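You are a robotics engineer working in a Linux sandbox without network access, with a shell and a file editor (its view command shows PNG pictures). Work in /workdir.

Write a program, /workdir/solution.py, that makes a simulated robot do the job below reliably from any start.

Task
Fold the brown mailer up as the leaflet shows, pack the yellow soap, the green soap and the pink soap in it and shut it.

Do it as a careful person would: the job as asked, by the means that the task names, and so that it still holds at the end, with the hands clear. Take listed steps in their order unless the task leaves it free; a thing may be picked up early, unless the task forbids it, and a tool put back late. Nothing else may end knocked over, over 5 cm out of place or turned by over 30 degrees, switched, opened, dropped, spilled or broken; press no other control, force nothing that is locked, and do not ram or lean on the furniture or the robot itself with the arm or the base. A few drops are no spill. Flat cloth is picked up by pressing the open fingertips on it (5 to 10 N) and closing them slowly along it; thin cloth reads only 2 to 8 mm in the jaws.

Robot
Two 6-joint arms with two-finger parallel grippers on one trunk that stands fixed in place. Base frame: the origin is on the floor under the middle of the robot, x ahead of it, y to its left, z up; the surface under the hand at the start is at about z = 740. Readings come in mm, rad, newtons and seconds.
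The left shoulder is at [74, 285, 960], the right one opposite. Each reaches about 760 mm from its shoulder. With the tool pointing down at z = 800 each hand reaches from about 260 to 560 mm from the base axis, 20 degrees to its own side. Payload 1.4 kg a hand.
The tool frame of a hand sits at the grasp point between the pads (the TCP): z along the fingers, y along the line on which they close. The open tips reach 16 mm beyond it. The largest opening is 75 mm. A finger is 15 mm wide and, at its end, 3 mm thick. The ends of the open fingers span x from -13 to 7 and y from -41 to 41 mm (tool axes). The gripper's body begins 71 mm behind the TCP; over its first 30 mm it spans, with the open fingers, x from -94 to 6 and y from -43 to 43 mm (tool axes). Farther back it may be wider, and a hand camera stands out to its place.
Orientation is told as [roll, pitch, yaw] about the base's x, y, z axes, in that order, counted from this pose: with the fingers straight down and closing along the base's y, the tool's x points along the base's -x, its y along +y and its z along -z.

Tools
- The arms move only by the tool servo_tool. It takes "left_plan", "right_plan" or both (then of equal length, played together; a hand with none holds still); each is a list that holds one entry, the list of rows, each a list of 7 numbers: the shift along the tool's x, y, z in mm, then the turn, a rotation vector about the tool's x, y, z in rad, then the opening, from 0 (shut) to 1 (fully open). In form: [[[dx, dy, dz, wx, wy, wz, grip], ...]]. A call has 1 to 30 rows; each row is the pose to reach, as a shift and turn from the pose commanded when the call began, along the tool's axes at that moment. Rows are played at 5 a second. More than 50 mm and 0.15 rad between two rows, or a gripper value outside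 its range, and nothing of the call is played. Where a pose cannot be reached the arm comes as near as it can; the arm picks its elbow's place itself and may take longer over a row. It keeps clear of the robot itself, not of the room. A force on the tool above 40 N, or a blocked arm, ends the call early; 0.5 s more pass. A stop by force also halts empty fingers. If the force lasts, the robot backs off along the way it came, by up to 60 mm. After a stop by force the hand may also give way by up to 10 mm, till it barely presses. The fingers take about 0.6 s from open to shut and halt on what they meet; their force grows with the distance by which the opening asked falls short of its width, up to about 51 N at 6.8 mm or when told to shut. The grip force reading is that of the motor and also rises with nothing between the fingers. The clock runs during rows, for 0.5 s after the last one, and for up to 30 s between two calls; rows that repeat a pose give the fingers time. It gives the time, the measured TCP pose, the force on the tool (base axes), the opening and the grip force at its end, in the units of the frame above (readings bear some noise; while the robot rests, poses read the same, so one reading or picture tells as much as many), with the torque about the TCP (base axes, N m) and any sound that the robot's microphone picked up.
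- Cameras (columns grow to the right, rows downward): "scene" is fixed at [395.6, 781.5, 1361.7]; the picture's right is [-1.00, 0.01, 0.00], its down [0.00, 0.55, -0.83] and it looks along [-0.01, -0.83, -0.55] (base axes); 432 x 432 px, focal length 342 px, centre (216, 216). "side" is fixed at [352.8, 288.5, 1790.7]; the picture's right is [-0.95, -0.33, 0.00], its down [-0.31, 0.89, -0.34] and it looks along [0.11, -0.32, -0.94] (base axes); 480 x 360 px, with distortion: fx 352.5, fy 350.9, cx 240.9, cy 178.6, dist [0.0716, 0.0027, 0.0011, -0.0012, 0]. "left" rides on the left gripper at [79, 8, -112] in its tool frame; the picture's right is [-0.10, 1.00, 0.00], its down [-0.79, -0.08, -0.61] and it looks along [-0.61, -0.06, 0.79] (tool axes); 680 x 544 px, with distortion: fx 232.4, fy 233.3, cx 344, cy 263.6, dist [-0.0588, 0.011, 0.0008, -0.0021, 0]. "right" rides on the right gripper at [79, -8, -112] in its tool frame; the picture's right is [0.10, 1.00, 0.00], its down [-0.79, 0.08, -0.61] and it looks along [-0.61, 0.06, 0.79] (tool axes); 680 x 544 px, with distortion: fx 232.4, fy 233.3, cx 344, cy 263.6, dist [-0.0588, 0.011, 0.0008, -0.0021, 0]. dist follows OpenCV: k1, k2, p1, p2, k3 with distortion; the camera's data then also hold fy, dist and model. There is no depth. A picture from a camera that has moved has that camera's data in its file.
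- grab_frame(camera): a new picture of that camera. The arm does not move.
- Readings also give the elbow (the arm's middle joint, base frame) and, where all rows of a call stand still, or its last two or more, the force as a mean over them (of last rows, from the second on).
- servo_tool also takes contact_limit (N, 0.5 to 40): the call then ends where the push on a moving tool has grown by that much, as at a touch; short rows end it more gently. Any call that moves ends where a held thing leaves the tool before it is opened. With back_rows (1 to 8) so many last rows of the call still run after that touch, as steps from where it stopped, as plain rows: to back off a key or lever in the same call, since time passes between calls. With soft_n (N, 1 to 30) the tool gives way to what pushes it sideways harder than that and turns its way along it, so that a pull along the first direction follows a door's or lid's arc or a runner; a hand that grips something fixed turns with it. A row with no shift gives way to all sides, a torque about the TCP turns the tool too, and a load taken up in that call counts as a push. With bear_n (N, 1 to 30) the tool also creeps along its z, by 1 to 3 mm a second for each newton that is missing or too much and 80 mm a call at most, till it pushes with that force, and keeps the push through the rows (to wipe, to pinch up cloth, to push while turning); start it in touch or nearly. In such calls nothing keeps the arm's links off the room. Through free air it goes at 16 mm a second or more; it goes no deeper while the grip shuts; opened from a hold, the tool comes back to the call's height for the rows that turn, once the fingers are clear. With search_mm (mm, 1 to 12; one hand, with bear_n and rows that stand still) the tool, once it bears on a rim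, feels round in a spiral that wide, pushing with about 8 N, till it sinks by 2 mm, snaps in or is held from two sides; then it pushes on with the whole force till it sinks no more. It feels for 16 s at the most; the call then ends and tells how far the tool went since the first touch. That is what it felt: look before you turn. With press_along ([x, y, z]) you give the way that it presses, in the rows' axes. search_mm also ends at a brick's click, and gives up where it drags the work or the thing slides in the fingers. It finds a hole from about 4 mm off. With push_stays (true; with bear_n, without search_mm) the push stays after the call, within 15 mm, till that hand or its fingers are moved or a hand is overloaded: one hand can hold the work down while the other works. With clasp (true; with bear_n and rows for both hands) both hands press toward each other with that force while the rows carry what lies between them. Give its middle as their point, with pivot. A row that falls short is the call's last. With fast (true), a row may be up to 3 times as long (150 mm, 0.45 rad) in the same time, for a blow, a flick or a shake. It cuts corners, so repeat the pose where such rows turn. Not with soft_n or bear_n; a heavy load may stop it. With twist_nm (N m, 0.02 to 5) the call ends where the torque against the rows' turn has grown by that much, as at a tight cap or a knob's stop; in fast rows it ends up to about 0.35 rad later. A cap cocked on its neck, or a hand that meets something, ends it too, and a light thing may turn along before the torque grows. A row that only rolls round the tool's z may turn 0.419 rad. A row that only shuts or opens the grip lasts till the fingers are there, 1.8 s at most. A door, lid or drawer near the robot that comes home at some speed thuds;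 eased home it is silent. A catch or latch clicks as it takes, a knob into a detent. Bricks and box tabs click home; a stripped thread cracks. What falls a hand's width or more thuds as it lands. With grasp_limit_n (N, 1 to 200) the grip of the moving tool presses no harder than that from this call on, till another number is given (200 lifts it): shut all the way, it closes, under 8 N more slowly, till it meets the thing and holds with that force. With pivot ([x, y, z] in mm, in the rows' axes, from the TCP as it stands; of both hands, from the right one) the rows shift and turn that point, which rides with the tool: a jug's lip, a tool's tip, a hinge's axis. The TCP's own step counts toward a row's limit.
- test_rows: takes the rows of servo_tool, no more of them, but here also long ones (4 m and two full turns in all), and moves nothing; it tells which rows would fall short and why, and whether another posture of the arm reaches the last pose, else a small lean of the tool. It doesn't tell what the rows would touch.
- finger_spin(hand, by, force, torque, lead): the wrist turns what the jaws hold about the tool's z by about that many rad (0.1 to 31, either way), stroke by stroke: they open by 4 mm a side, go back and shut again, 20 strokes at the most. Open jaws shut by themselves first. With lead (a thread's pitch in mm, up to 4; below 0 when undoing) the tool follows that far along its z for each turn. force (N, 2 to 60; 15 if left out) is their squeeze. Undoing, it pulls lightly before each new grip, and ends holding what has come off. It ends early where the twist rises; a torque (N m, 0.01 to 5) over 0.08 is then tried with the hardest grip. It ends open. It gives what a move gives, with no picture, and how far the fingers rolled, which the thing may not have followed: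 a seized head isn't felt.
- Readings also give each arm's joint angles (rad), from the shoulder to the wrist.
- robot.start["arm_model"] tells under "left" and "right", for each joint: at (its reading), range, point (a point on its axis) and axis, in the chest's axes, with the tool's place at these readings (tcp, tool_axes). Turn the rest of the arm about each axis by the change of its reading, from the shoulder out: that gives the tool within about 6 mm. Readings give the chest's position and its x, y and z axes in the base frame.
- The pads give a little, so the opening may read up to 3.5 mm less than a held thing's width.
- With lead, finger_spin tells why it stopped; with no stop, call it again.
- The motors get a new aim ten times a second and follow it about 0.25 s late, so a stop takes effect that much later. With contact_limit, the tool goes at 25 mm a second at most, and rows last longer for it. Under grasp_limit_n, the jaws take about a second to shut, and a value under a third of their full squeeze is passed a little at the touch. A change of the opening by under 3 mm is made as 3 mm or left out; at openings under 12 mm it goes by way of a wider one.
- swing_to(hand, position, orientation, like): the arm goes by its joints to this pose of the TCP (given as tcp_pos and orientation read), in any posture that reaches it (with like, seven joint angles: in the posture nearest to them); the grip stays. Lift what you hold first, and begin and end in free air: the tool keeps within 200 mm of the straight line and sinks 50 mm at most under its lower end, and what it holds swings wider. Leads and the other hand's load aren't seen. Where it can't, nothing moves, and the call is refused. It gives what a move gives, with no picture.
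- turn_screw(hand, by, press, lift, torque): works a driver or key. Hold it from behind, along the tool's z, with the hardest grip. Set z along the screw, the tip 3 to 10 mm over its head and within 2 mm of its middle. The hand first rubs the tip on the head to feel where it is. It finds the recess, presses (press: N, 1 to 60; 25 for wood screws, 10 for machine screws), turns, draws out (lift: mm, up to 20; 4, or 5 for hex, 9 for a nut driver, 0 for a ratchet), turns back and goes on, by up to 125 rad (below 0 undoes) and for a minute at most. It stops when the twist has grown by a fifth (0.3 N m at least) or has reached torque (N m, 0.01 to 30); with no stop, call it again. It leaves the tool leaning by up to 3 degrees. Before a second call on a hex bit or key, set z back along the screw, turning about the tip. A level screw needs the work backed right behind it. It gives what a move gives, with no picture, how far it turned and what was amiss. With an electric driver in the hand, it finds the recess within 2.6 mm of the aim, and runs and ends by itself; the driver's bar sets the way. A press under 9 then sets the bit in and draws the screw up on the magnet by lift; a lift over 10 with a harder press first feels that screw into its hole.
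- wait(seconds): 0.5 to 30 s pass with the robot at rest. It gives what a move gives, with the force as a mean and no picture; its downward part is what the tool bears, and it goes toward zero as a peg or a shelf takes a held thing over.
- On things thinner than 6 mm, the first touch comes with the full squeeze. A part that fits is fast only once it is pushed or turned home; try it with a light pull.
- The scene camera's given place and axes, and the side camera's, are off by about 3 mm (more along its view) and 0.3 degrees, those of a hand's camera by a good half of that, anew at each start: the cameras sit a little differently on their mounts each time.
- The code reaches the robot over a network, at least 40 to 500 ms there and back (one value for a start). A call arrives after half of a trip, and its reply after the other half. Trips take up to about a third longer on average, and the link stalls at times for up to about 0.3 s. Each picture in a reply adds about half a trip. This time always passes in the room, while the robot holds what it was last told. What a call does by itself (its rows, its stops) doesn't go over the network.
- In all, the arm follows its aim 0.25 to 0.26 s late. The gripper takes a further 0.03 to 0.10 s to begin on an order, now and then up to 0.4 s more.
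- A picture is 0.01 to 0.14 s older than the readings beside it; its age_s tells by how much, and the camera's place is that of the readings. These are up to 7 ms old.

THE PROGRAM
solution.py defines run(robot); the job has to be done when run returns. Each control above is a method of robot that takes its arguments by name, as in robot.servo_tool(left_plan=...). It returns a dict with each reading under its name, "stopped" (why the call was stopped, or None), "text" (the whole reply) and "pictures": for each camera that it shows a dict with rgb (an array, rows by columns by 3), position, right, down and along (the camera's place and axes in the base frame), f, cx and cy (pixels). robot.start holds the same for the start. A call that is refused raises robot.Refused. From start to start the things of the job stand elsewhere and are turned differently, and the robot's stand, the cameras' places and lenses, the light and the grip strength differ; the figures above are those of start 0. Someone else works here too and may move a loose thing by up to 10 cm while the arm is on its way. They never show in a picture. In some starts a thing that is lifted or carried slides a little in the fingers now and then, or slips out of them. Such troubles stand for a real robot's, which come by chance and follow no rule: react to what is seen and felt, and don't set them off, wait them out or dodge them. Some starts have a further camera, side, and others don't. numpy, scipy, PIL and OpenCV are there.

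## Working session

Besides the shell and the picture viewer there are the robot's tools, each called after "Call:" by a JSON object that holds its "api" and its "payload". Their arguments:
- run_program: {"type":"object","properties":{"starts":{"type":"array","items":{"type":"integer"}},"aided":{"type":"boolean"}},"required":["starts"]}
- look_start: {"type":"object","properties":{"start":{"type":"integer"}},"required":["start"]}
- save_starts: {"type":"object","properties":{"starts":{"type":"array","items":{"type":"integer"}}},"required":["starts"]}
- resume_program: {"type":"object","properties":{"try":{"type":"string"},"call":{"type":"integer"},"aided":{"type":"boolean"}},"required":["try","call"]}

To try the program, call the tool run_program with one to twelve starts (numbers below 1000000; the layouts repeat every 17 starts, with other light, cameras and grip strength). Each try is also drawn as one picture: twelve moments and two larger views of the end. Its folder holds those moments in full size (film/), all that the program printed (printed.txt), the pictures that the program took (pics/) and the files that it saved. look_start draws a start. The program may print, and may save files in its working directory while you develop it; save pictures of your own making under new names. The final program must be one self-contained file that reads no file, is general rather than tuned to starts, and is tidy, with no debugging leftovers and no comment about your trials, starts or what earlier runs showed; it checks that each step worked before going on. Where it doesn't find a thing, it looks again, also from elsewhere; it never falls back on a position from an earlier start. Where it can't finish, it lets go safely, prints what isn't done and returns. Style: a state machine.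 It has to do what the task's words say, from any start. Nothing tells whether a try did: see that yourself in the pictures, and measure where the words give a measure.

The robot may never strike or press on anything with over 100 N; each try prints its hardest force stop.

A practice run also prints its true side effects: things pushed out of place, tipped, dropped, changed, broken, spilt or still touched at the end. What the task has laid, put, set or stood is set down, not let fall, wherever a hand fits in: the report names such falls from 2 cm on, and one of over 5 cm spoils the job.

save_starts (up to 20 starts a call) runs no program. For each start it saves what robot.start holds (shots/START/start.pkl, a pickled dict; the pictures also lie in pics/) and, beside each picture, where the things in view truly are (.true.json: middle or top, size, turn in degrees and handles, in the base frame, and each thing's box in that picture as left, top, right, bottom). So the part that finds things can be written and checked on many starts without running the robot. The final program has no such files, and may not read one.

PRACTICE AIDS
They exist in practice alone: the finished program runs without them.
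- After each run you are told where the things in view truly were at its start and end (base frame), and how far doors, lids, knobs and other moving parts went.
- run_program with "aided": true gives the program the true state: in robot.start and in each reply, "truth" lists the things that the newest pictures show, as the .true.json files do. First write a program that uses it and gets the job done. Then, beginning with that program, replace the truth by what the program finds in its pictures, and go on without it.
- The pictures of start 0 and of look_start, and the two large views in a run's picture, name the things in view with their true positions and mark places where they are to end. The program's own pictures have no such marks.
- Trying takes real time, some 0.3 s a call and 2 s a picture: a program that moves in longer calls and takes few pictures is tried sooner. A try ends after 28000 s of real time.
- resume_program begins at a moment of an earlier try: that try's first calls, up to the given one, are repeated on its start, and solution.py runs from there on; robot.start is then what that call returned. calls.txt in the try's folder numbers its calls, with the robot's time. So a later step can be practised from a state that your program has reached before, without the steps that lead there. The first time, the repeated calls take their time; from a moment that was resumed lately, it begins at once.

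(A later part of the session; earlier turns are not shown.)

View /workdir/tmp/m.png

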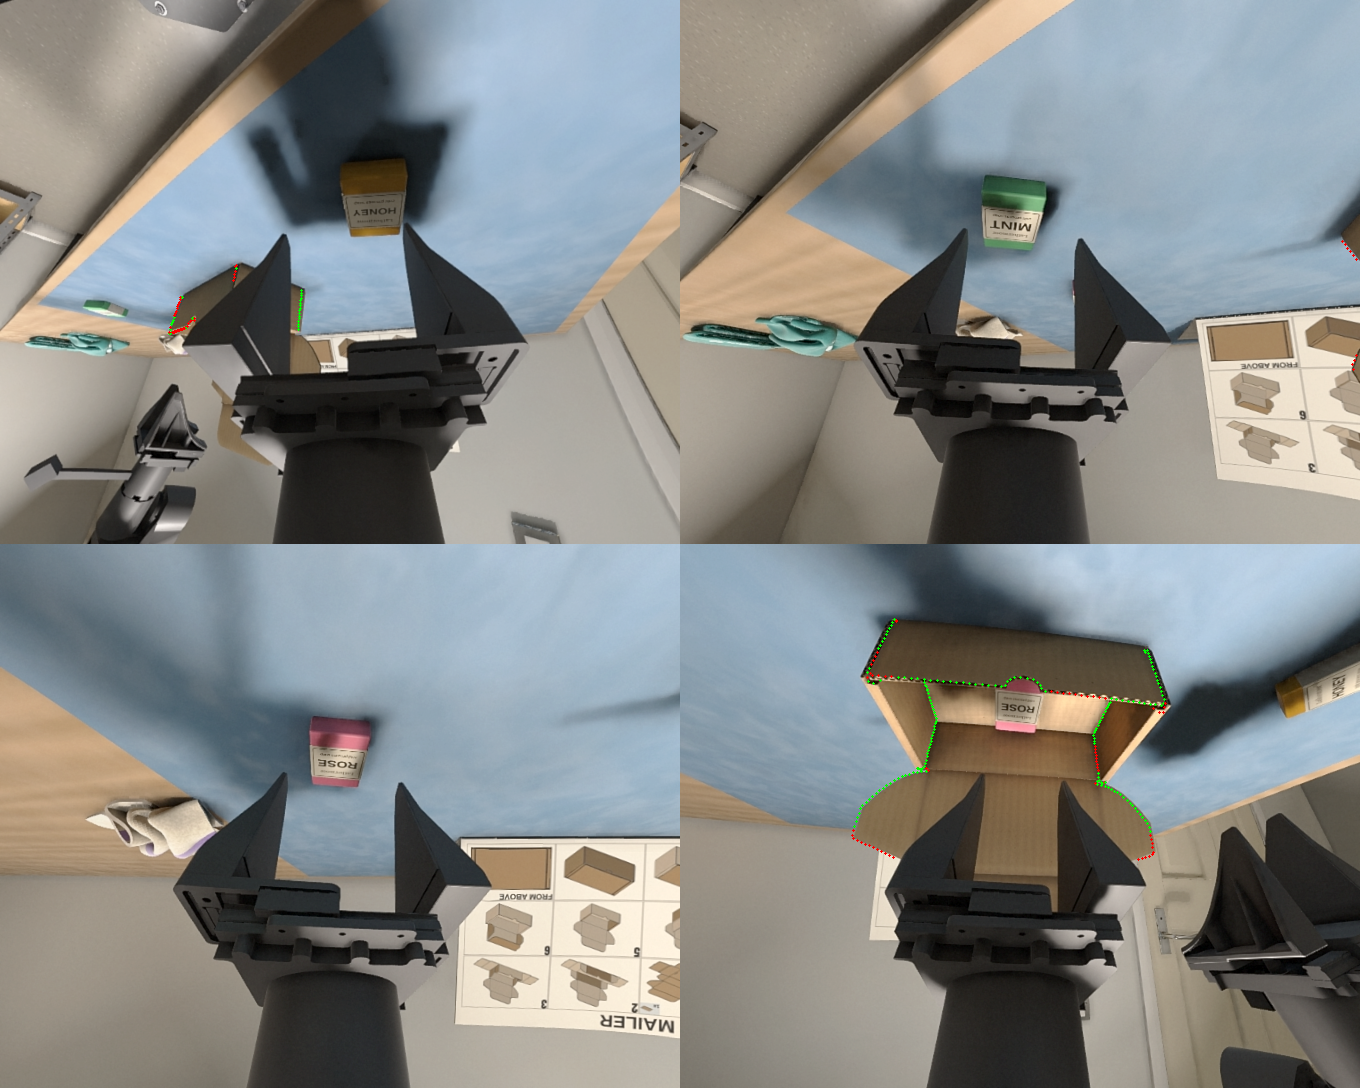

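```bash
cd /workdir; ls; wc -l dev/*.py; cat dev/core.py
```

```text
dev
pics
runs
shots
solution.py
start0
tmp
tools.py
  208 dev/core.py
   29 dev/dbg.py
   40 dev/dry.py
    5 dev/exp.py
  126 dev/job.py
   73 dev/lab.py
   95 dev/model.py
  276 dev/ops.py
   46 dev/outline.py
   52 dev/plan.py
   11 dev/show.py
   12 dev/t1.py
    6 dev/t10.py
   10 dev/t11.py
   22 dev/t12.py
   37 dev/t2.py
   18 dev/t3.py
   21 dev/t4.py
    8 dev/t5.py
   13 dev/t6.py
   12 dev/t7.py
   18 dev/t8.py
   26 dev/t9.py
  156 dev/track.py
 1320 total
import copy
import numpy as np, cv2
from scipy.spatial.transform import Rotation as Rot

R_DOWN = np.diag([-1.0, 1.0, -1.0])
EX, EY, EZ = np.eye(3)
rad, deg = np.radians, np.degrees

def vec(*a): return np.array(a, float)
def unit(v): return np.asarray(v, float) / np.linalg.norm(v)
def rotv(w):
    return cv2.Rodrigues(np.asarray(w, float).reshape(3))[0]
def logr(R): return Rot.from_matrix(R).as_rotvec()
def pose(R=None, p=(0, 0, 0)):
    T = np.eye(4)
    if R is not None: T[:3, :3] = R
    T[:3, 3] = p
    return T
def inv(T): return pose(T[:3, :3].T, -T[:3, :3].T @ T[:3, 3])
def apply(T, P): return np.asarray(P, float) @ T[:3, :3].T + T[:3, 3]
def hinge(point, axis, ang):
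    R = rotv(np.asarray(axis, float) * ang)
    return pose(R, np.asarray(point, float) - R @ np.asarray(point, float))
def from_rpy(o): return Rot.from_euler('xyz', o).as_matrix() @ R_DOWN
def to_rpy(R): return Rot.from_matrix(R @ R_DOWN.T).as_euler('xyz')
def between(A, B, t):
    return pose(A[:3, :3] @ rotv(t * logr(A[:3, :3].T @ B[:3, :3])), A[:3, 3] + t * (B[:3, 3] - A[:3, 3]))
def gap(A, B):
    return np.linalg.norm(A[:3, 3] - B[:3, 3]), np.linalg.norm(logr(A[:3, :3].T @ B[:3, :3]))

class Kin:
    USED = [0, 1, 3, 4, 5, 6]
    def __init__(s, m, chest=(0, 0, 960)):
        u = s.USED
        s.at = np.array(m['at'])[u]; s.lo, s.hi = np.array(m['range'])[u].T
        s.pt = np.array(m['point'])[u] + chest
        s.ax = np.array([unit(a) for a in np.array(m['axis'])[u]])
        U, _, V = np.linalg.svd(np.array(m['tool_axes']).T)
        s.T0 = pose(U @ V, np.array(m['tcp']) + chest)
    def chain(s, q):
        T = np.eye(4); P = []; A = []
        for i in range(6):
            P.append(apply(T, s.pt[i])); A.append(T[:3, :3] @ s.ax[i])
            T = T @ hinge(s.pt[i], s.ax[i], q[i] - s.at[i])
        return T @ s.T0, np.array(P), np.array(A)
    def fk(s, q): return s.chain(q)[0]
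    def ik(s, goal, q0, n=40):
        q = np.array(q0, float)
        for _ in range(n):
            T, P, A = s.chain(q)
            e = np.r_[goal[:3, 3] - T[:3, 3], 200 * logr(goal[:3, :3] @ T[:3, :3].T)]
            if np.linalg.norm(e) < 0.2: break
            J = np.vstack([np.cross(A, T[:3, 3] - P).T, 200 * A.T])
            d = np.linalg.solve(J.T @ J + 100 * np.eye(6), J.T @ e)
            q = np.clip(q + d * min(1, 0.4 / np.abs(d).max()), s.lo, s.hi)
        return q, np.linalg.norm(e)

def arm_ik(side, T):
    """Joint angles for a tool pose, and the least margin (rad) to a joint limit; None if out of reach."""
    sg = 1.0 if side == 'left' else -1.0
    x, z = T[:3, 0], T[:3, 2]
    w = T[:3, 3] - 44.0 * x - 166.3 * z - vec(60, 300 * sg, 960)
    az = np.arctan2(w[1], w[0])
    er, et = vec(np.cos(az), np.sin(az), 0), vec(-np.sin(az), np.cos(az), 0)
    d = unit(vec(z @ er, z[2]))
    r, h = np.hypot(w[0], w[1]) - 20 - 74 * d[0], w[2] - 74 * d[1]
    L1, L2, off = 264.0, np.hypot(245, 60), np.arctan2(60, 245)
    D = np.hypot(r, h)
    if D > L1 + L2 - 1 or D < 60: return None, -1.0
    up = np.arctan2(h, r) + np.arccos((L1**2 + D**2 - L2**2) / (2 * L1 * D))
    inner = np.arccos((L1**2 + L2**2 - D**2) / (2 * L1 * L2))
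    q2, q3 = np.pi / 2 - up, np.pi - inner + off
    q4 = (np.pi / 2 - q2 - q3) - np.arctan2(d[1], d[0])
    q4 = (q4 + np.pi) % (2 * np.pi) - np.pi
    lean = np.arcsin(np.clip(z @ et, -1, 1))
    a5 = -d[1] * er + d[0] * EZ
    roll = np.arctan2(np.cross(-a5, x) @ z, -a5 @ x)
    q = vec(-sg * az, q2, q3, q4, np.pi / 2 + sg * lean, -sg * roll)
    lo, hi = vec(-2.58, -1.53, 0.035, -1.535, 0.035, -2.059), vec(3.02, 2.06, 3.05, 1.535, 3.106, 2.059)
    return q, float(min((q - lo).min(), (hi - q).min(), q3 - off))

SIDES = ('left', 'right')

def arm_points(side, T):
    """Shoulder, elbow, knee and wrist, and the six joint axes; None if the pose is out of reach."""
    q, _ = arm_ik(side, T)
    if q is None: return None
    sg = 1.0 if side == 'left' else -1.0
    er = vec(np.cos(q[0]), -sg * np.sin(q[0]), 0)
    shoulder = vec(60, 300 * sg, 960) + 20 * er
    elbow = shoulder + 264 * (np.sin(q[1]) * er + np.cos(q[1]) * EZ)
    a = np.pi / 2 - q[1] - q[2] - q[3]
    wrist = apply(T, (-44, 0, -166.3)); knee = wrist - 74 * (np.cos(a) * er + np.sin(a) * EZ)
    et = np.cross(EZ, er)
    return np.array([shoulder - 20 * er, shoulder, elbow, knee, wrist, wrist]), np.array([EZ, et, et, et, np.cos(a) * EZ - np.sin(a) * er, T[:3, 2]])

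STIFF = vec(330, 600, 400, 25, 13, 14) * 1000   # N mm a rad, of the six joints

def leaning(side, T, force, point):
    """The pose to command so that the tool stays at T while it pushes with that force at that point of itself."""
    joints = arm_points(side, T)
    if joints is None: return T
    P, A = joints
    turn = np.cross(A, apply(T, point) - P) @ force / STIFF
    for p, a, t in zip(P[::-1], A[::-1], turn[::-1]): T = hinge(p, a, t) @ T
    return T

def arm_balls(side, T, width=75.0):
    """The arm as balls (x, y, z, radius), or None if the pose is out of reach."""
    joints = arm_points(side, T)
    if joints is None: return None
    sg = 1.0 if side == 'left' else -1.0
    (_, _, elbow, knee, wrist, _), out = joints[0], joints[1][4]
    w = width / 2
    hand = [(-44, 0, -115, 35), (88, 8 * sg, -118, 21), (35, 0, -120, 12)]
    for s in (-1, 1):
        hand += [(0, s * w, 6, 12), (-10, s * (w + 4), -16, 18), (-22, s * (w + 10), -42, 24), (-72, s * (w + 8), -62, 20),
                 (-72, s * 22, -78, 28), (-14, s * 22, -78, 28)]
    hand = np.array(hand, float); hand[:, :3] = apply(T, hand[:, :3])
    arm = [(*wrist, 37), (*(wrist + 66 * out), 37), (*(wrist + 33 * out), 37), (*knee, 53)]
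    arm += [(*(knee + t * (elbow - knee)), 40) for t in (0.25, 0.5, 0.75)]
    return np.vstack([hand, arm])

def body_gap(A):
    """How far the balls keep from the plate that carries the arms."""
    if A is None: return -999.0
    d = np.maximum(np.abs(A[:, :3] - (0, 0, 866)) - (146, 420, 26), 0)
    return float((np.linalg.norm(d, axis=1) - A[:, 3]).min())

def balls_gap(A, B):
    if A is None or B is None: return -999.0
    return float((np.linalg.norm(A[:, None, :3] - B[None, :, :3], axis=2) - A[:, None, 3] - B[None, :, 3]).min())

class Cam:
    def __init__(s, d):
        s.rgb = d.get('rgb'); s.p = np.array(d['position'], float)
        U, _, V = np.linalg.svd(np.array([d['right'], d['down'], d['along']], float).T)
        s.R = U @ V
        s.f = vec(d['f'], d.get('fy', d['f'])); s.c = vec(d['cx'], d['cy'])
        s.dist = np.array(d.get('dist', [0] * 5), float)
    def placed(s, T):
        c = copy.copy(s); c.R, c.p = T[:3, :3].copy(), T[:3, 3].copy()
        return c
    def project(s, P):
        Q = (np.asarray(P, float) - s.p) @ s.R
        z = np.maximum(Q[..., 2], 1e-3)
        x, y = Q[..., 0] / z, Q[..., 1] / z
        k1, k2, p1, p2, k3 = s.dist
        r2 = np.minimum(x * x + y * y, 9)
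        k = 1 + r2 * (k1 + r2 * (k2 + r2 * k3))
        return np.stack([x * k + 2 * p1 * x * y + p2 * (r2 + 2 * x * x), y * k + p1 * (r2 + 2 * y * y) + 2 * p2 * x * y], -1) * s.f + s.c
    def rays(s, uv):
        K = np.array([[s.f[0], 0, s.c[0]], [0, s.f[1], s.c[1]], [0, 0, 1]])
        n = cv2.undistortPointsIter(np.asarray(uv, float).reshape(-1, 1, 2), K, s.dist, None, None, (3, 20, 1e-6)).reshape(-1, 2)
        return np.c_[n, np.ones(len(n))] @ s.R.T
    def on_plane(s, uv, z):
        d = s.rays(uv)
        return s.p + d * ((z - s.p[2]) / d[:, 2:])

class Rig:
    def __init__(s, robot):
        s.robot = robot; s.take(robot.start)
        s.cmd = {h: s.tcp(h) for h in SIDES}
        s.grip = {h: min(1.0, s.last[h + '_gripper_width'] / 74.9) for h in SIDES}
    def take(s, r):
        if 'left_tcp_pos' in r: s.last = r
        if 'truth' in r: s.truth = {t['name'].replace('brown mailer ', ''): t for t in r['truth']}
        return r
    def tcp(s, h): return pose(from_rpy(s.last[h + '_orientation']), s.last[h + '_tcp_pos'])
    def force(s, h): return np.array(s.last.get(h + '_mean force', s.last[h + '_wrist_force']))
    def width(s, h): return s.last[h + '_gripper_width']
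    def wait(s, t=0.5): return s.take(s.robot.wait(seconds=t))
    def snap(s, name): return Cam(s.take(s.robot.grab_frame(camera=name))['pictures'][name])
    def swing(s, h, T):
        q, _ = arm_ik(h, T)
        r = s.take(s.robot.swing_to(hand=h, position=T[:3, 3].tolist(), orientation=to_rpy(T[:3, :3]).tolist(), like=np.insert(q, 2, 0).tolist()))
        s.cmd[h] = T.copy()
        return r
    def rows(s, plans, **kw):
        n = max(len(p) for p in plans.values())
        for k in range(0, n, 30):
            args = {}
            for h, p in plans.items():
                p = (p + [p[-1]] * n)[k:min(n, k + 30)]
                B = inv(s.cmd[h])
                args[h + '_plan'] = [[[*map(float, (B @ T)[:3, 3]), *map(float, logr((B @ T)[:3, :3])), float(g)] for T, g in p]]
            r = s.take(s.robot.servo_tool(**args, **kw))
            for h, p in plans.items():
                s.cmd[h], s.grip[h] = p[min(len(p), k + 30) - 1]
                if r['stopped'] or h + ' hand out of reach' in r['text']: s.cmd[h] = s.tcp(h)
            if r['stopped'] or 'hand out of reach' in r['text']: break
        return r
    def path(s, h, goals, grip=None, step=30.0, turn=0.13, hold=0):
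        g = s.grip[h] if grip is None else grip
        out = []; A = s.cmd[h]
        for B in (goals if isinstance(goals, list) else [goals]):
            d, a = gap(A, B)
            n = max(1, int(np.ceil(max(d / step, a / turn) - 1e-6)))
            out += [(between(A, B, (i + 1) / n), g) for i in range(n)]
            A = B
        return out + [out[-1]] * hold
    def go(s, h, goals, grip=None, step=30.0, turn=0.13, hold=0, **kw):
        return s.rows({h: s.path(h, goals, grip, step, turn, hold)}, **kw)
    def jaws(s, h, g, **kw): return s.rows({h: [(s.cmd[h], g)]}, **kw)

def tool(p, z=(0, 0, -1), x=(-1, 0, 0)):
    z = unit(z); x = np.asarray(x, float); x = unit(x - (x @ z) * z)
    return pose(np.c_[x, np.cross(z, x), z], p)
```

```bash
cd /workdir/dev; cat model.py track.py
```

```text
from core import *
from scipy.spatial import ConvexHull

HALF = 1.5          # half the card's thickness

def _mirror(pts): return pts + [(-x, y) for x, y in reversed(pts)]
def _panels():
    tuck = [(83, 214.1), (83, 251), (81.3, 259.4), (76.6, 266.6), (69.4, 271.3), (61, 273)]
    P = {'base': (None, None, None, [(98.3, -51.5), (98.3, 51.5), (-98.3, 51.5), (-98.3, -51.5)]),
         'front': ('base', (0, -51.5), (-1, 0), _mirror([(95, -51.5), (95, -115.5), (12, -115.5), (10, -109), (5, -104.8)])),
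         'back': ('base', (0, 51.5), (1, 0), _mirror([(95, 51.5), (95, 114.8)])),
         'lid': ('back', (0, 114.8), (1, 0), _mirror([(86.5, 114.8), (86.5, 214.1)])),
         'tuck': ('lid', (0, 214.1), (1, 0), _mirror(tuck))}
    ear = [(95, 55.5), (139, 55.5), (143.2, 60), (143.2, 97), (117.5, 111.5), (95, 112.8)]
    wing = [(86.5, 117.7), (95, 118.7), (103, 121.3), (112, 126.5), (122, 135), (132, 147), (141, 160), (141, 189.5), (86.5, 209)]
    for s, k in ((-1, 'L'), (1, 'R')):
        side = lambda pts, f=1: [(s * x, f * y) for x, y in pts]
        both = lambda pts: side(pts) + side(pts[::-1], -1)
        ax = (0, -s)
        P['fear' + k] = ('front', (s * 95, 0), ax, side(ear, -1))
        P['bear' + k] = ('back', (s * 95, 0), ax, side(ear))
        P['wing' + k] = ('lid', (s * 86.5, 0), ax, side(wing))
        P['outer' + k] = ('base', (s * 98.3, 0), ax, both([(98.3, 53.4), (161.3, 53.4)]))
        P['top' + k] = ('outer' + k, (s * 161.3, 0), ax, both([(161.3, 49.4), (168.1, 49.2)]))
        P['inner' + k] = ('top' + k, (s * 168.1, 0), ax, both([(168.1, 49.2), (230.5, 46.6)]))
    return P

PANELS = _panels()
NAMES = list(PANELS)
IDX = {n: i for i, n in enumerate(NAMES)}
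PARENT = [IDX.get(PANELS[n][0], -1) for n in NAMES]
PIVOT = np.array([(*(PANELS[n][1] or (0, 0)), 0) for n in NAMES], float)
AXIS = np.array([(*(PANELS[n][2] or (0, 0)), 0) for n in NAMES], float)
POLY = [np.array([(x, y, 0) for x, y in PANELS[n][3]], float) for n in NAMES]
MOVES = np.eye(len(NAMES), dtype=bool)      # MOVES[i, j]: hinge j moves panel i
for _i, _p in enumerate(PARENT):
    if _p >= 0: MOVES[_i] |= MOVES[_p]
ATLAS = np.full((840, 1000), 255, np.uint8)  # panel number at each half millimetre of the flat blank
for _i, _p in enumerate(POLY):
    cv2.fillPoly(ATLAS, [np.round((_p[:, :2] + (250, 130)) * 32).astype(np.int32)], _i, shift=4)

def panel_at(P):
    u = np.clip(np.round((P[..., 0] + 250) * 2), 0, 999).astype(int)
    v = np.clip(np.round((P[..., 1] + 130) * 2), 0, 839).astype(int)
    return ATLAS[v, u]

def _samples(step=4.0):
    """Points on the panels' rims: place, outward normal, panel, and the hinge it lies on (0 for a cut edge)."""
    out = []
    for i, poly in enumerate(POLY):
        for a, b in zip(poly, np.roll(poly, -1, 0)):
            n = max(1, int(round(np.linalg.norm(b - a) / step)))
            o = np.cross(unit(b - a), EZ)
            if panel_at((a + b) / 2 - o) != i: o = -o
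            for t in (np.arange(n) + 0.5) / n:
                p = a + t * (b - a); j = int(panel_at(p + 1.2 * o))
                if j == 255 or (PARENT[j] != i and PARENT[i] != j): out.append((*p, *o, i, 0))
                elif PARENT[j] == i: out.append((*p, *o, i, j))
    for s in (-1, 1):
        for y in (-7, -2.4, 2.4, 7):
            out += [(s * 89.2, y, 0, s, 0, 0, 0, 0), (s * 94.2, y, 0, -s, 0, 0, 0, 0)]
        out += [(s * 91.7, 11, 0, 0, -1, 0, 0, 0), (s * 91.7, -11, 0, 0, 1, 0, 0, 0)]
    out = np.array(out)
    return out[:, :3], out[:, 3:6], out[:, 6].astype(int), out[:, 7].astype(int)
RIM_P, RIM_OUT, RIM_PANEL, RIM_HINGE = _samples()

def frames(T, ang):
    F = [T]
    for i in range(1, len(NAMES)):
        F.append(F[PARENT[i]] @ hinge(PIVOT[i], AXIS[i], ang[i]))
    return np.array(F)

def cast(F, eye, P):
    """For rays from eye through P: the nearest panel met (-1: none) and where (1 = at P)."""
    R, t = F[:, :3, :3], F[:, :3, 3]
    e = np.einsum('kji,kj->ki', R, eye - t)
    d = np.einsum('kji,nj->kni', R, P - eye)
    s = -e[:, None, 2] / np.where(np.abs(d[..., 2]) < 1e-9, 1e-9, d[..., 2])
    hit = (panel_at(e[:, None] + s[..., None] * d) == np.arange(len(F))[:, None]) & (s > 0)
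    return np.where(hit, s, np.inf)

def hand_parts(width):
    """Convex pieces of a gripper, as corner points in its tool frame."""
    box = lambda x, y, z: np.array([(a, b, c) for a in x for b in y for c in z], float)
    ring = lambda r, z: np.array([(-44 + r * np.cos(a), r * np.sin(a), c) for a in np.arange(12) * np.pi / 6 for c in z])
    parts = []
    for s in (-1, 1):
        w = s * width / 2
        neck = box((-25.5, 6.8), (w, w + 7.2 * s), [-12])
        parts.append(np.vstack([box((-3.5, 6.5), (w, w + 2.2 * s), [16.5]), box((-13, 6.6), (w, w + 4 * s), [6]), neck]))
        parts.append(np.vstack([neck, box((-55, 7), (w, w + 22 * s), [-47]), box((-62, 7), (w, w + 24 * s), [-60])]))
        parts.append(np.vstack([box((-55, -50), (w, w + 20 * s), [-46]), box((-94, -50), (w, w + 22 * s), (-58, -72))]))
        parts.append(box((-94, 7), (w - 30 * s, w + 25 * s), (-59, -73)))
    parts += [box((-94, 7), (-44, 44), (-72, -92)), ring(31, (-92, -215)), box((-20, 90), (-14, 14), (-124, -100))]
    return parts
from model import *
from scipy.ndimage import gaussian_filter1d
NH = len(NAMES)

class View:
    """A picture, with the grippers masked out; fix is the world-frame correction of the camera's pose."""
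    def __init__(s, cam, hands, own=None, fix=None):
        s.cam, s.own = cam, own
        s.img = cv2.GaussianBlur(cam.rgb.astype(np.float32), (0, 0), 0.6)
        s.fix = np.eye(4) if fix is None else fix.copy()
        s.centre = hands[own][0][:3, 3] if own else cam.p
        block = np.zeros(cam.rgb.shape[:2], np.uint8)
        for h, (T, width, fix_h) in hands.items():
            parts = hand_parts(width)
            layer = np.zeros_like(block)
            for part in (parts[:-1] if h == own else parts):
                P = apply(T if h == own else inv(s.fix) @ fix_h @ T, part)
                P = P[(P - cam.p) @ cam.R[:, 2] > 5]
                if len(P) > 2:
                    cv2.fillConvexPoly(layer, cv2.convexHull(np.clip(cam.project(P), -2000, 3000).astype(np.int32)), 1)
            block |= cv2.dilate(layer, np.ones((5, 5), np.uint8))
        s.block = block
    def eye(s): return apply(s.fix, s.cam.p)
    def project(s, P): return s.cam.project(apply(inv(s.fix), P))
    def colours(s, uv):
        uv = uv.astype(np.float32)
        return (cv2.remap(s.img, uv[..., 0], uv[..., 1], cv2.INTER_LINEAR, borderMode=cv2.BORDER_REPLICATE),
                cv2.remap(s.block, uv[..., 0], uv[..., 1], cv2.INTER_NEAREST, borderMode=cv2.BORDER_CONSTANT, borderValue=1))

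def rim(view, F):
    """The cut edges that the camera should see: sample numbers, places on the near face, picture places and normals."""
    k = np.nonzero(RIM_HINGE == 0)[0]
    eye = view.eye(); G = F[RIM_PANEL[k]]
    P = np.einsum('nij,nj->ni', G[:, :3, :3], RIM_P[k]) + G[:, :3, 3]
    out = np.einsum('nij,nj->ni', G[:, :3, :3], RIM_OUT[k]); nz = G[:, :3, 2]
    sight = eye - P; dist = np.linalg.norm(sight, axis=1); sight /= dist[:, None]
    face = (nz * sight).sum(1)
    P = P + nz * (HALF * np.sign(face))[:, None]
    hits = cast(F, eye, P); hits[RIM_PANEL[k], np.arange(len(k))] = np.inf
    uv = view.project(P)
    tg = view.project(P + np.cross(nz, out)) - uv
    scale = np.linalg.norm(tg, axis=1)
    n = np.c_[tg[:, 1], -tg[:, 0]] / np.maximum(scale, 1e-6)[:, None]
    n *= np.sign(((view.project(P + out) - uv) * n).sum(1))[:, None]
    H, W = view.block.shape
    ahead = -sight @ (view.fix[:3, :3] @ view.cam.R[:, 2])
    ok = (hits.min(0) > 1 - 1.0 / dist) & (np.abs(face) > 0.12) & (ahead > 0.4) & (scale > 0.12)
    ok &= (uv[:, 0] > 3) & (uv[:, 0] < W - 4) & (uv[:, 1] > 3) & (uv[:, 1] < H - 4)
    beyond = cast(F, eye, P + 5 * out); beyond[RIM_PANEL[k], np.arange(len(k))] = np.inf
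    on_card = np.isfinite(beyond.min(0)) | (RIM_PANEL[k] == 0)
    cut_seen = (out * sight).sum(1) * view.cam.f[0] / dist * 2 * HALF > 0.8
    return k[ok], P[ok], uv[ok], n[ok], on_card[ok], cut_seen[ok], scale[ok]

def find_edges(view, F, reach):
    k, P, uv, n, on_card, cut_seen, scale = rim(view, F)
    if len(k) == 0: return None
    s = np.arange(-reach - 4, reach + 4.01, 0.5)
    line = uv[:, None] + n[:, None] * s[None, :, None]
    tg = np.c_[-n[:, 1], n[:, 0]][:, None] * np.clip(scale, 0.6, 2)[:, None, None]
    C, blocked = view.colours(line)
    C = (C + view.colours(line + tg)[0] + view.colours(line - tg)[0]) / 3
    inside, outside = C[:, 3:-13], C[:, 13:-3]
    warm = lambda c: (c[..., 0] - c[..., 2]) / (c[..., 0] + c[..., 2] + 20)
    level = np.maximum(inside[..., 0], outside[..., 0]) + 25
    drop = -2 * gaussian_filter1d(C[..., 0] - 0.35 * C[..., 2], 1.2, axis=1, order=1)[:, 8:-8] / level
    is_card = np.clip((warm(inside) - 0.03) / 0.08, 0, 1)
    to_mat = np.clip((0.02 - np.minimum(warm(outside), warm(C[:, 16:]))) / 0.08, 0, 1)
    score = np.where(on_card[:, None], np.where(cut_seen[:, None], drop, np.abs(drop) * 0.7), np.maximum(drop, 0) * (0.4 + 1.6 * to_mat)) * is_card
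    free = cv2.dilate(blocked, np.ones((1, 9), np.uint8))[:, 8:-8] == 0
    s = s[8:-8]
    peak = np.zeros_like(free); peak[:, 1:-1] = (score[:, 1:-1] >= score[:, :-2]) & (score[:, 1:-1] > score[:, 2:])
    score = np.where(free & peak & (score > 0.02), np.sqrt(np.clip(score / 0.15, 0, 1)), 0)
    best = np.argsort(-score, axis=1)[:, :4]
    return dict(k=k, P=P, uv=uv, n=n, off=s[best], w=np.take_along_axis(score, best, 1), seen=free[:, len(s) // 2])

def shift(x, centre): return pose(rotv(x[3:]), centre + x[:3] - rotv(x[3:]) @ centre)

def fit(views, T, ang, box_sd, ang_sd, cam_sd, reaches=(16, 10, 6, 4, 3)):
    """Fits the box's pose, its hinges and the cameras to the edges; each sd is that of the prior (0: fixed)."""
    sd = np.r_[box_sd, ang_sd, np.concatenate(cam_sd)].astype(float)
    free = sd > 0
    x = np.zeros(len(sd)); T0, ang0, fix0 = T.copy(), np.array(ang, float), [v.fix.copy() for v in views]
    for reach in reaches:
        F = frames(T, ang)
        axes = np.einsum('kij,kj->ki', F[:, :3, :3], AXIS); piv = np.einsum('kij,kj->ki', F[:, :3, :3], PIVOT) + F[:, :3, 3]
        Js, offs, ws, found = [], [], [], []
        for i, v in enumerate(views):
            e = find_edges(v, F, reach); found.append(e)
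            if e is None: continue
            P, n = e['P'], e['n']
            g = np.stack([((v.project(P + 0.1 * a) - e['uv']) * n).sum(1) * 10 for a in np.eye(3)], 1)
            J = np.zeros((len(P), len(sd)))
            J[:, :3], J[:, 3:6] = g, np.cross(P - T[:3, 3], g)
            J[:, 6:6 + NH] = np.einsum('nki,ki->nk', np.cross(P[:, None] - piv, g[:, None]), axes) * MOVES[RIM_PANEL[e['k']]]
            c = 6 + NH + 6 * i
            J[:, c:c + 3], J[:, c + 3:c + 6] = -g, -np.cross(P - apply(v.fix, v.centre), g)
            Js.append(J); offs.append(e['off']); ws.append(e['w'])
        if not Js: break
        J, off, w = np.vstack(Js)[:, free], np.vstack(offs), np.vstack(ws)
        d = np.zeros(free.sum()); prior = 1 / sd[free] ** 2
        for width in np.geomspace(reach * 0.7, max(0.8, reach * 0.2), 6):
            r = off - (J @ d)[:, None]
            like = w * np.exp(-0.5 * (r / width) ** 2)
            share = like / (like.sum(1, keepdims=True) + 0.15) * w
            tot = share.sum(1); aim = (share * off).sum(1) / (tot + 1e-9)
            wt = tot / (4 * max(1.0, width / 2) ** 2)
            Hs = (J * wt[:, None]).T @ J + np.diag(prior)
            d = np.linalg.solve(Hs, J.T @ (wt * aim) - prior * x[free])
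        x[free] += d
        T = shift(x[:6], T0[:3, 3]) @ T0; ang = ang0 + x[6:6 + NH]
        for i, v in enumerate(views):
            v.fix = shift(x[6 + NH + 6 * i:][:6], apply(fix0[i], v.centre)) @ fix0[i]
    post = np.zeros(len(sd))
    if Js: post[free] = np.sqrt(np.diag(np.linalg.inv(Hs)))
    F = frames(T, ang); hit, seen = np.zeros((len(views), NH)), np.zeros((len(views), NH))
    for i, v in enumerate(views):
        e = find_edges(v, F, 3)
        if e is None: continue
        good = (e['w'] * (np.abs(e['off']) <= 1.5)).max(1)
        np.add.at(hit[i], RIM_PANEL[e['k']], good * e['seen']); np.add.at(seen[i], RIM_PANEL[e['k']], e['seen'])
    return dict(T=T, ang=ang, sd=post, hit=hit, seen=seen, x=x)

def nominal_mount(h):
    s = 1 if h == 'left' else -1
    U, _, V = np.linalg.svd(np.array([[-0.0977 * s, -0.787, -0.6092], [0.9952, -0.0771 * s, -0.0598 * s], [0, -0.6122, 0.7907]]))
    return pose(U @ V, (79, 8 * s, -112))

def find_mount(h, cam, width):
    """Where the hand camera sits on its gripper, from the outline of the open fingers; and the share of it seen."""
    zo, zi = np.arange(12, -45, -4.0), np.arange(10, -22, -4.0)
    yo = np.interp(-zo, [-12, 8, 12, 44], [2.88, 6.45, 7.25, 20.66])
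    xi = vec(-9.2, -12.9, -16.3, -19.1, -21.7, -24.1, -26.5, -29.4)
    P, D, G = [], [], []
    for s in (-1, 1):
        y = s * width / 2 - 0.2
        for z, t, dt in zip(zo, yo, np.gradient(yo, zo)): P.append((6.8, y + s * t, z)); D.append((0, s, 0)); G.append((0, s * dt, 1))
        for z, x in zip(zi, xi): P.append((x, y, z)); D.append((-1, 0, 0)); G.append((0.8, 0, 1))
        for _ in range(2): P.append((6.3, y + s * 1.1, 15.4)); D.append((0, 0, 1)); G.append((0, 1, 0))
    P, D, G = np.array(P), np.array(D), np.array(G)
    N = nominal_mount(h); cam = cam.placed(N); img = cam.rgb.astype(np.float32).sum(2); x = np.zeros(3)
    for reach in (7, 4, 2):
        cam.p = N[:3, 3] + x
        uv = cam.project(P); t = cam.project(P + 0.5 * G) - uv
        n = np.c_[t[:, 1], -t[:, 0]] / np.linalg.norm(t, axis=1)[:, None]
        n *= np.sign(((cam.project(P + 0.1 * D) - uv) * n).sum(1))[:, None]
        s = np.arange(-reach - 2, reach + 2.01, 0.1)
        L = (uv[:, None] + n[:, None] * s[None, :, None]).astype(np.float32)
        rise = gaussian_filter1d(cv2.remap(img, L[..., 0], L[..., 1], cv2.INTER_LINEAR), 7, axis=1, order=1)[:, 20:-20] * 10
        off, w = s[20:-20][rise.argmax(1)], np.clip(rise.max(1) / 40, 0, 1) ** 2
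        J = -np.stack([((cam.project(P + 0.1 * a) - uv) * n).sum(1) * 10 for a in np.eye(3)], 1)
        d = np.zeros(3)
        for soft in (3, 2, 1, 0.5, 0.5):
            ww = w / (1 + ((off - J @ d) / soft) ** 2)
            d = np.linalg.solve((J * ww[:, None]).T @ J + 0.02 * np.eye(3), J.T @ (ww * off) - 0.02 * x)
        x += d
    return pose(N[:3, :3], N[:3, 3] + x), ww.mean()
```

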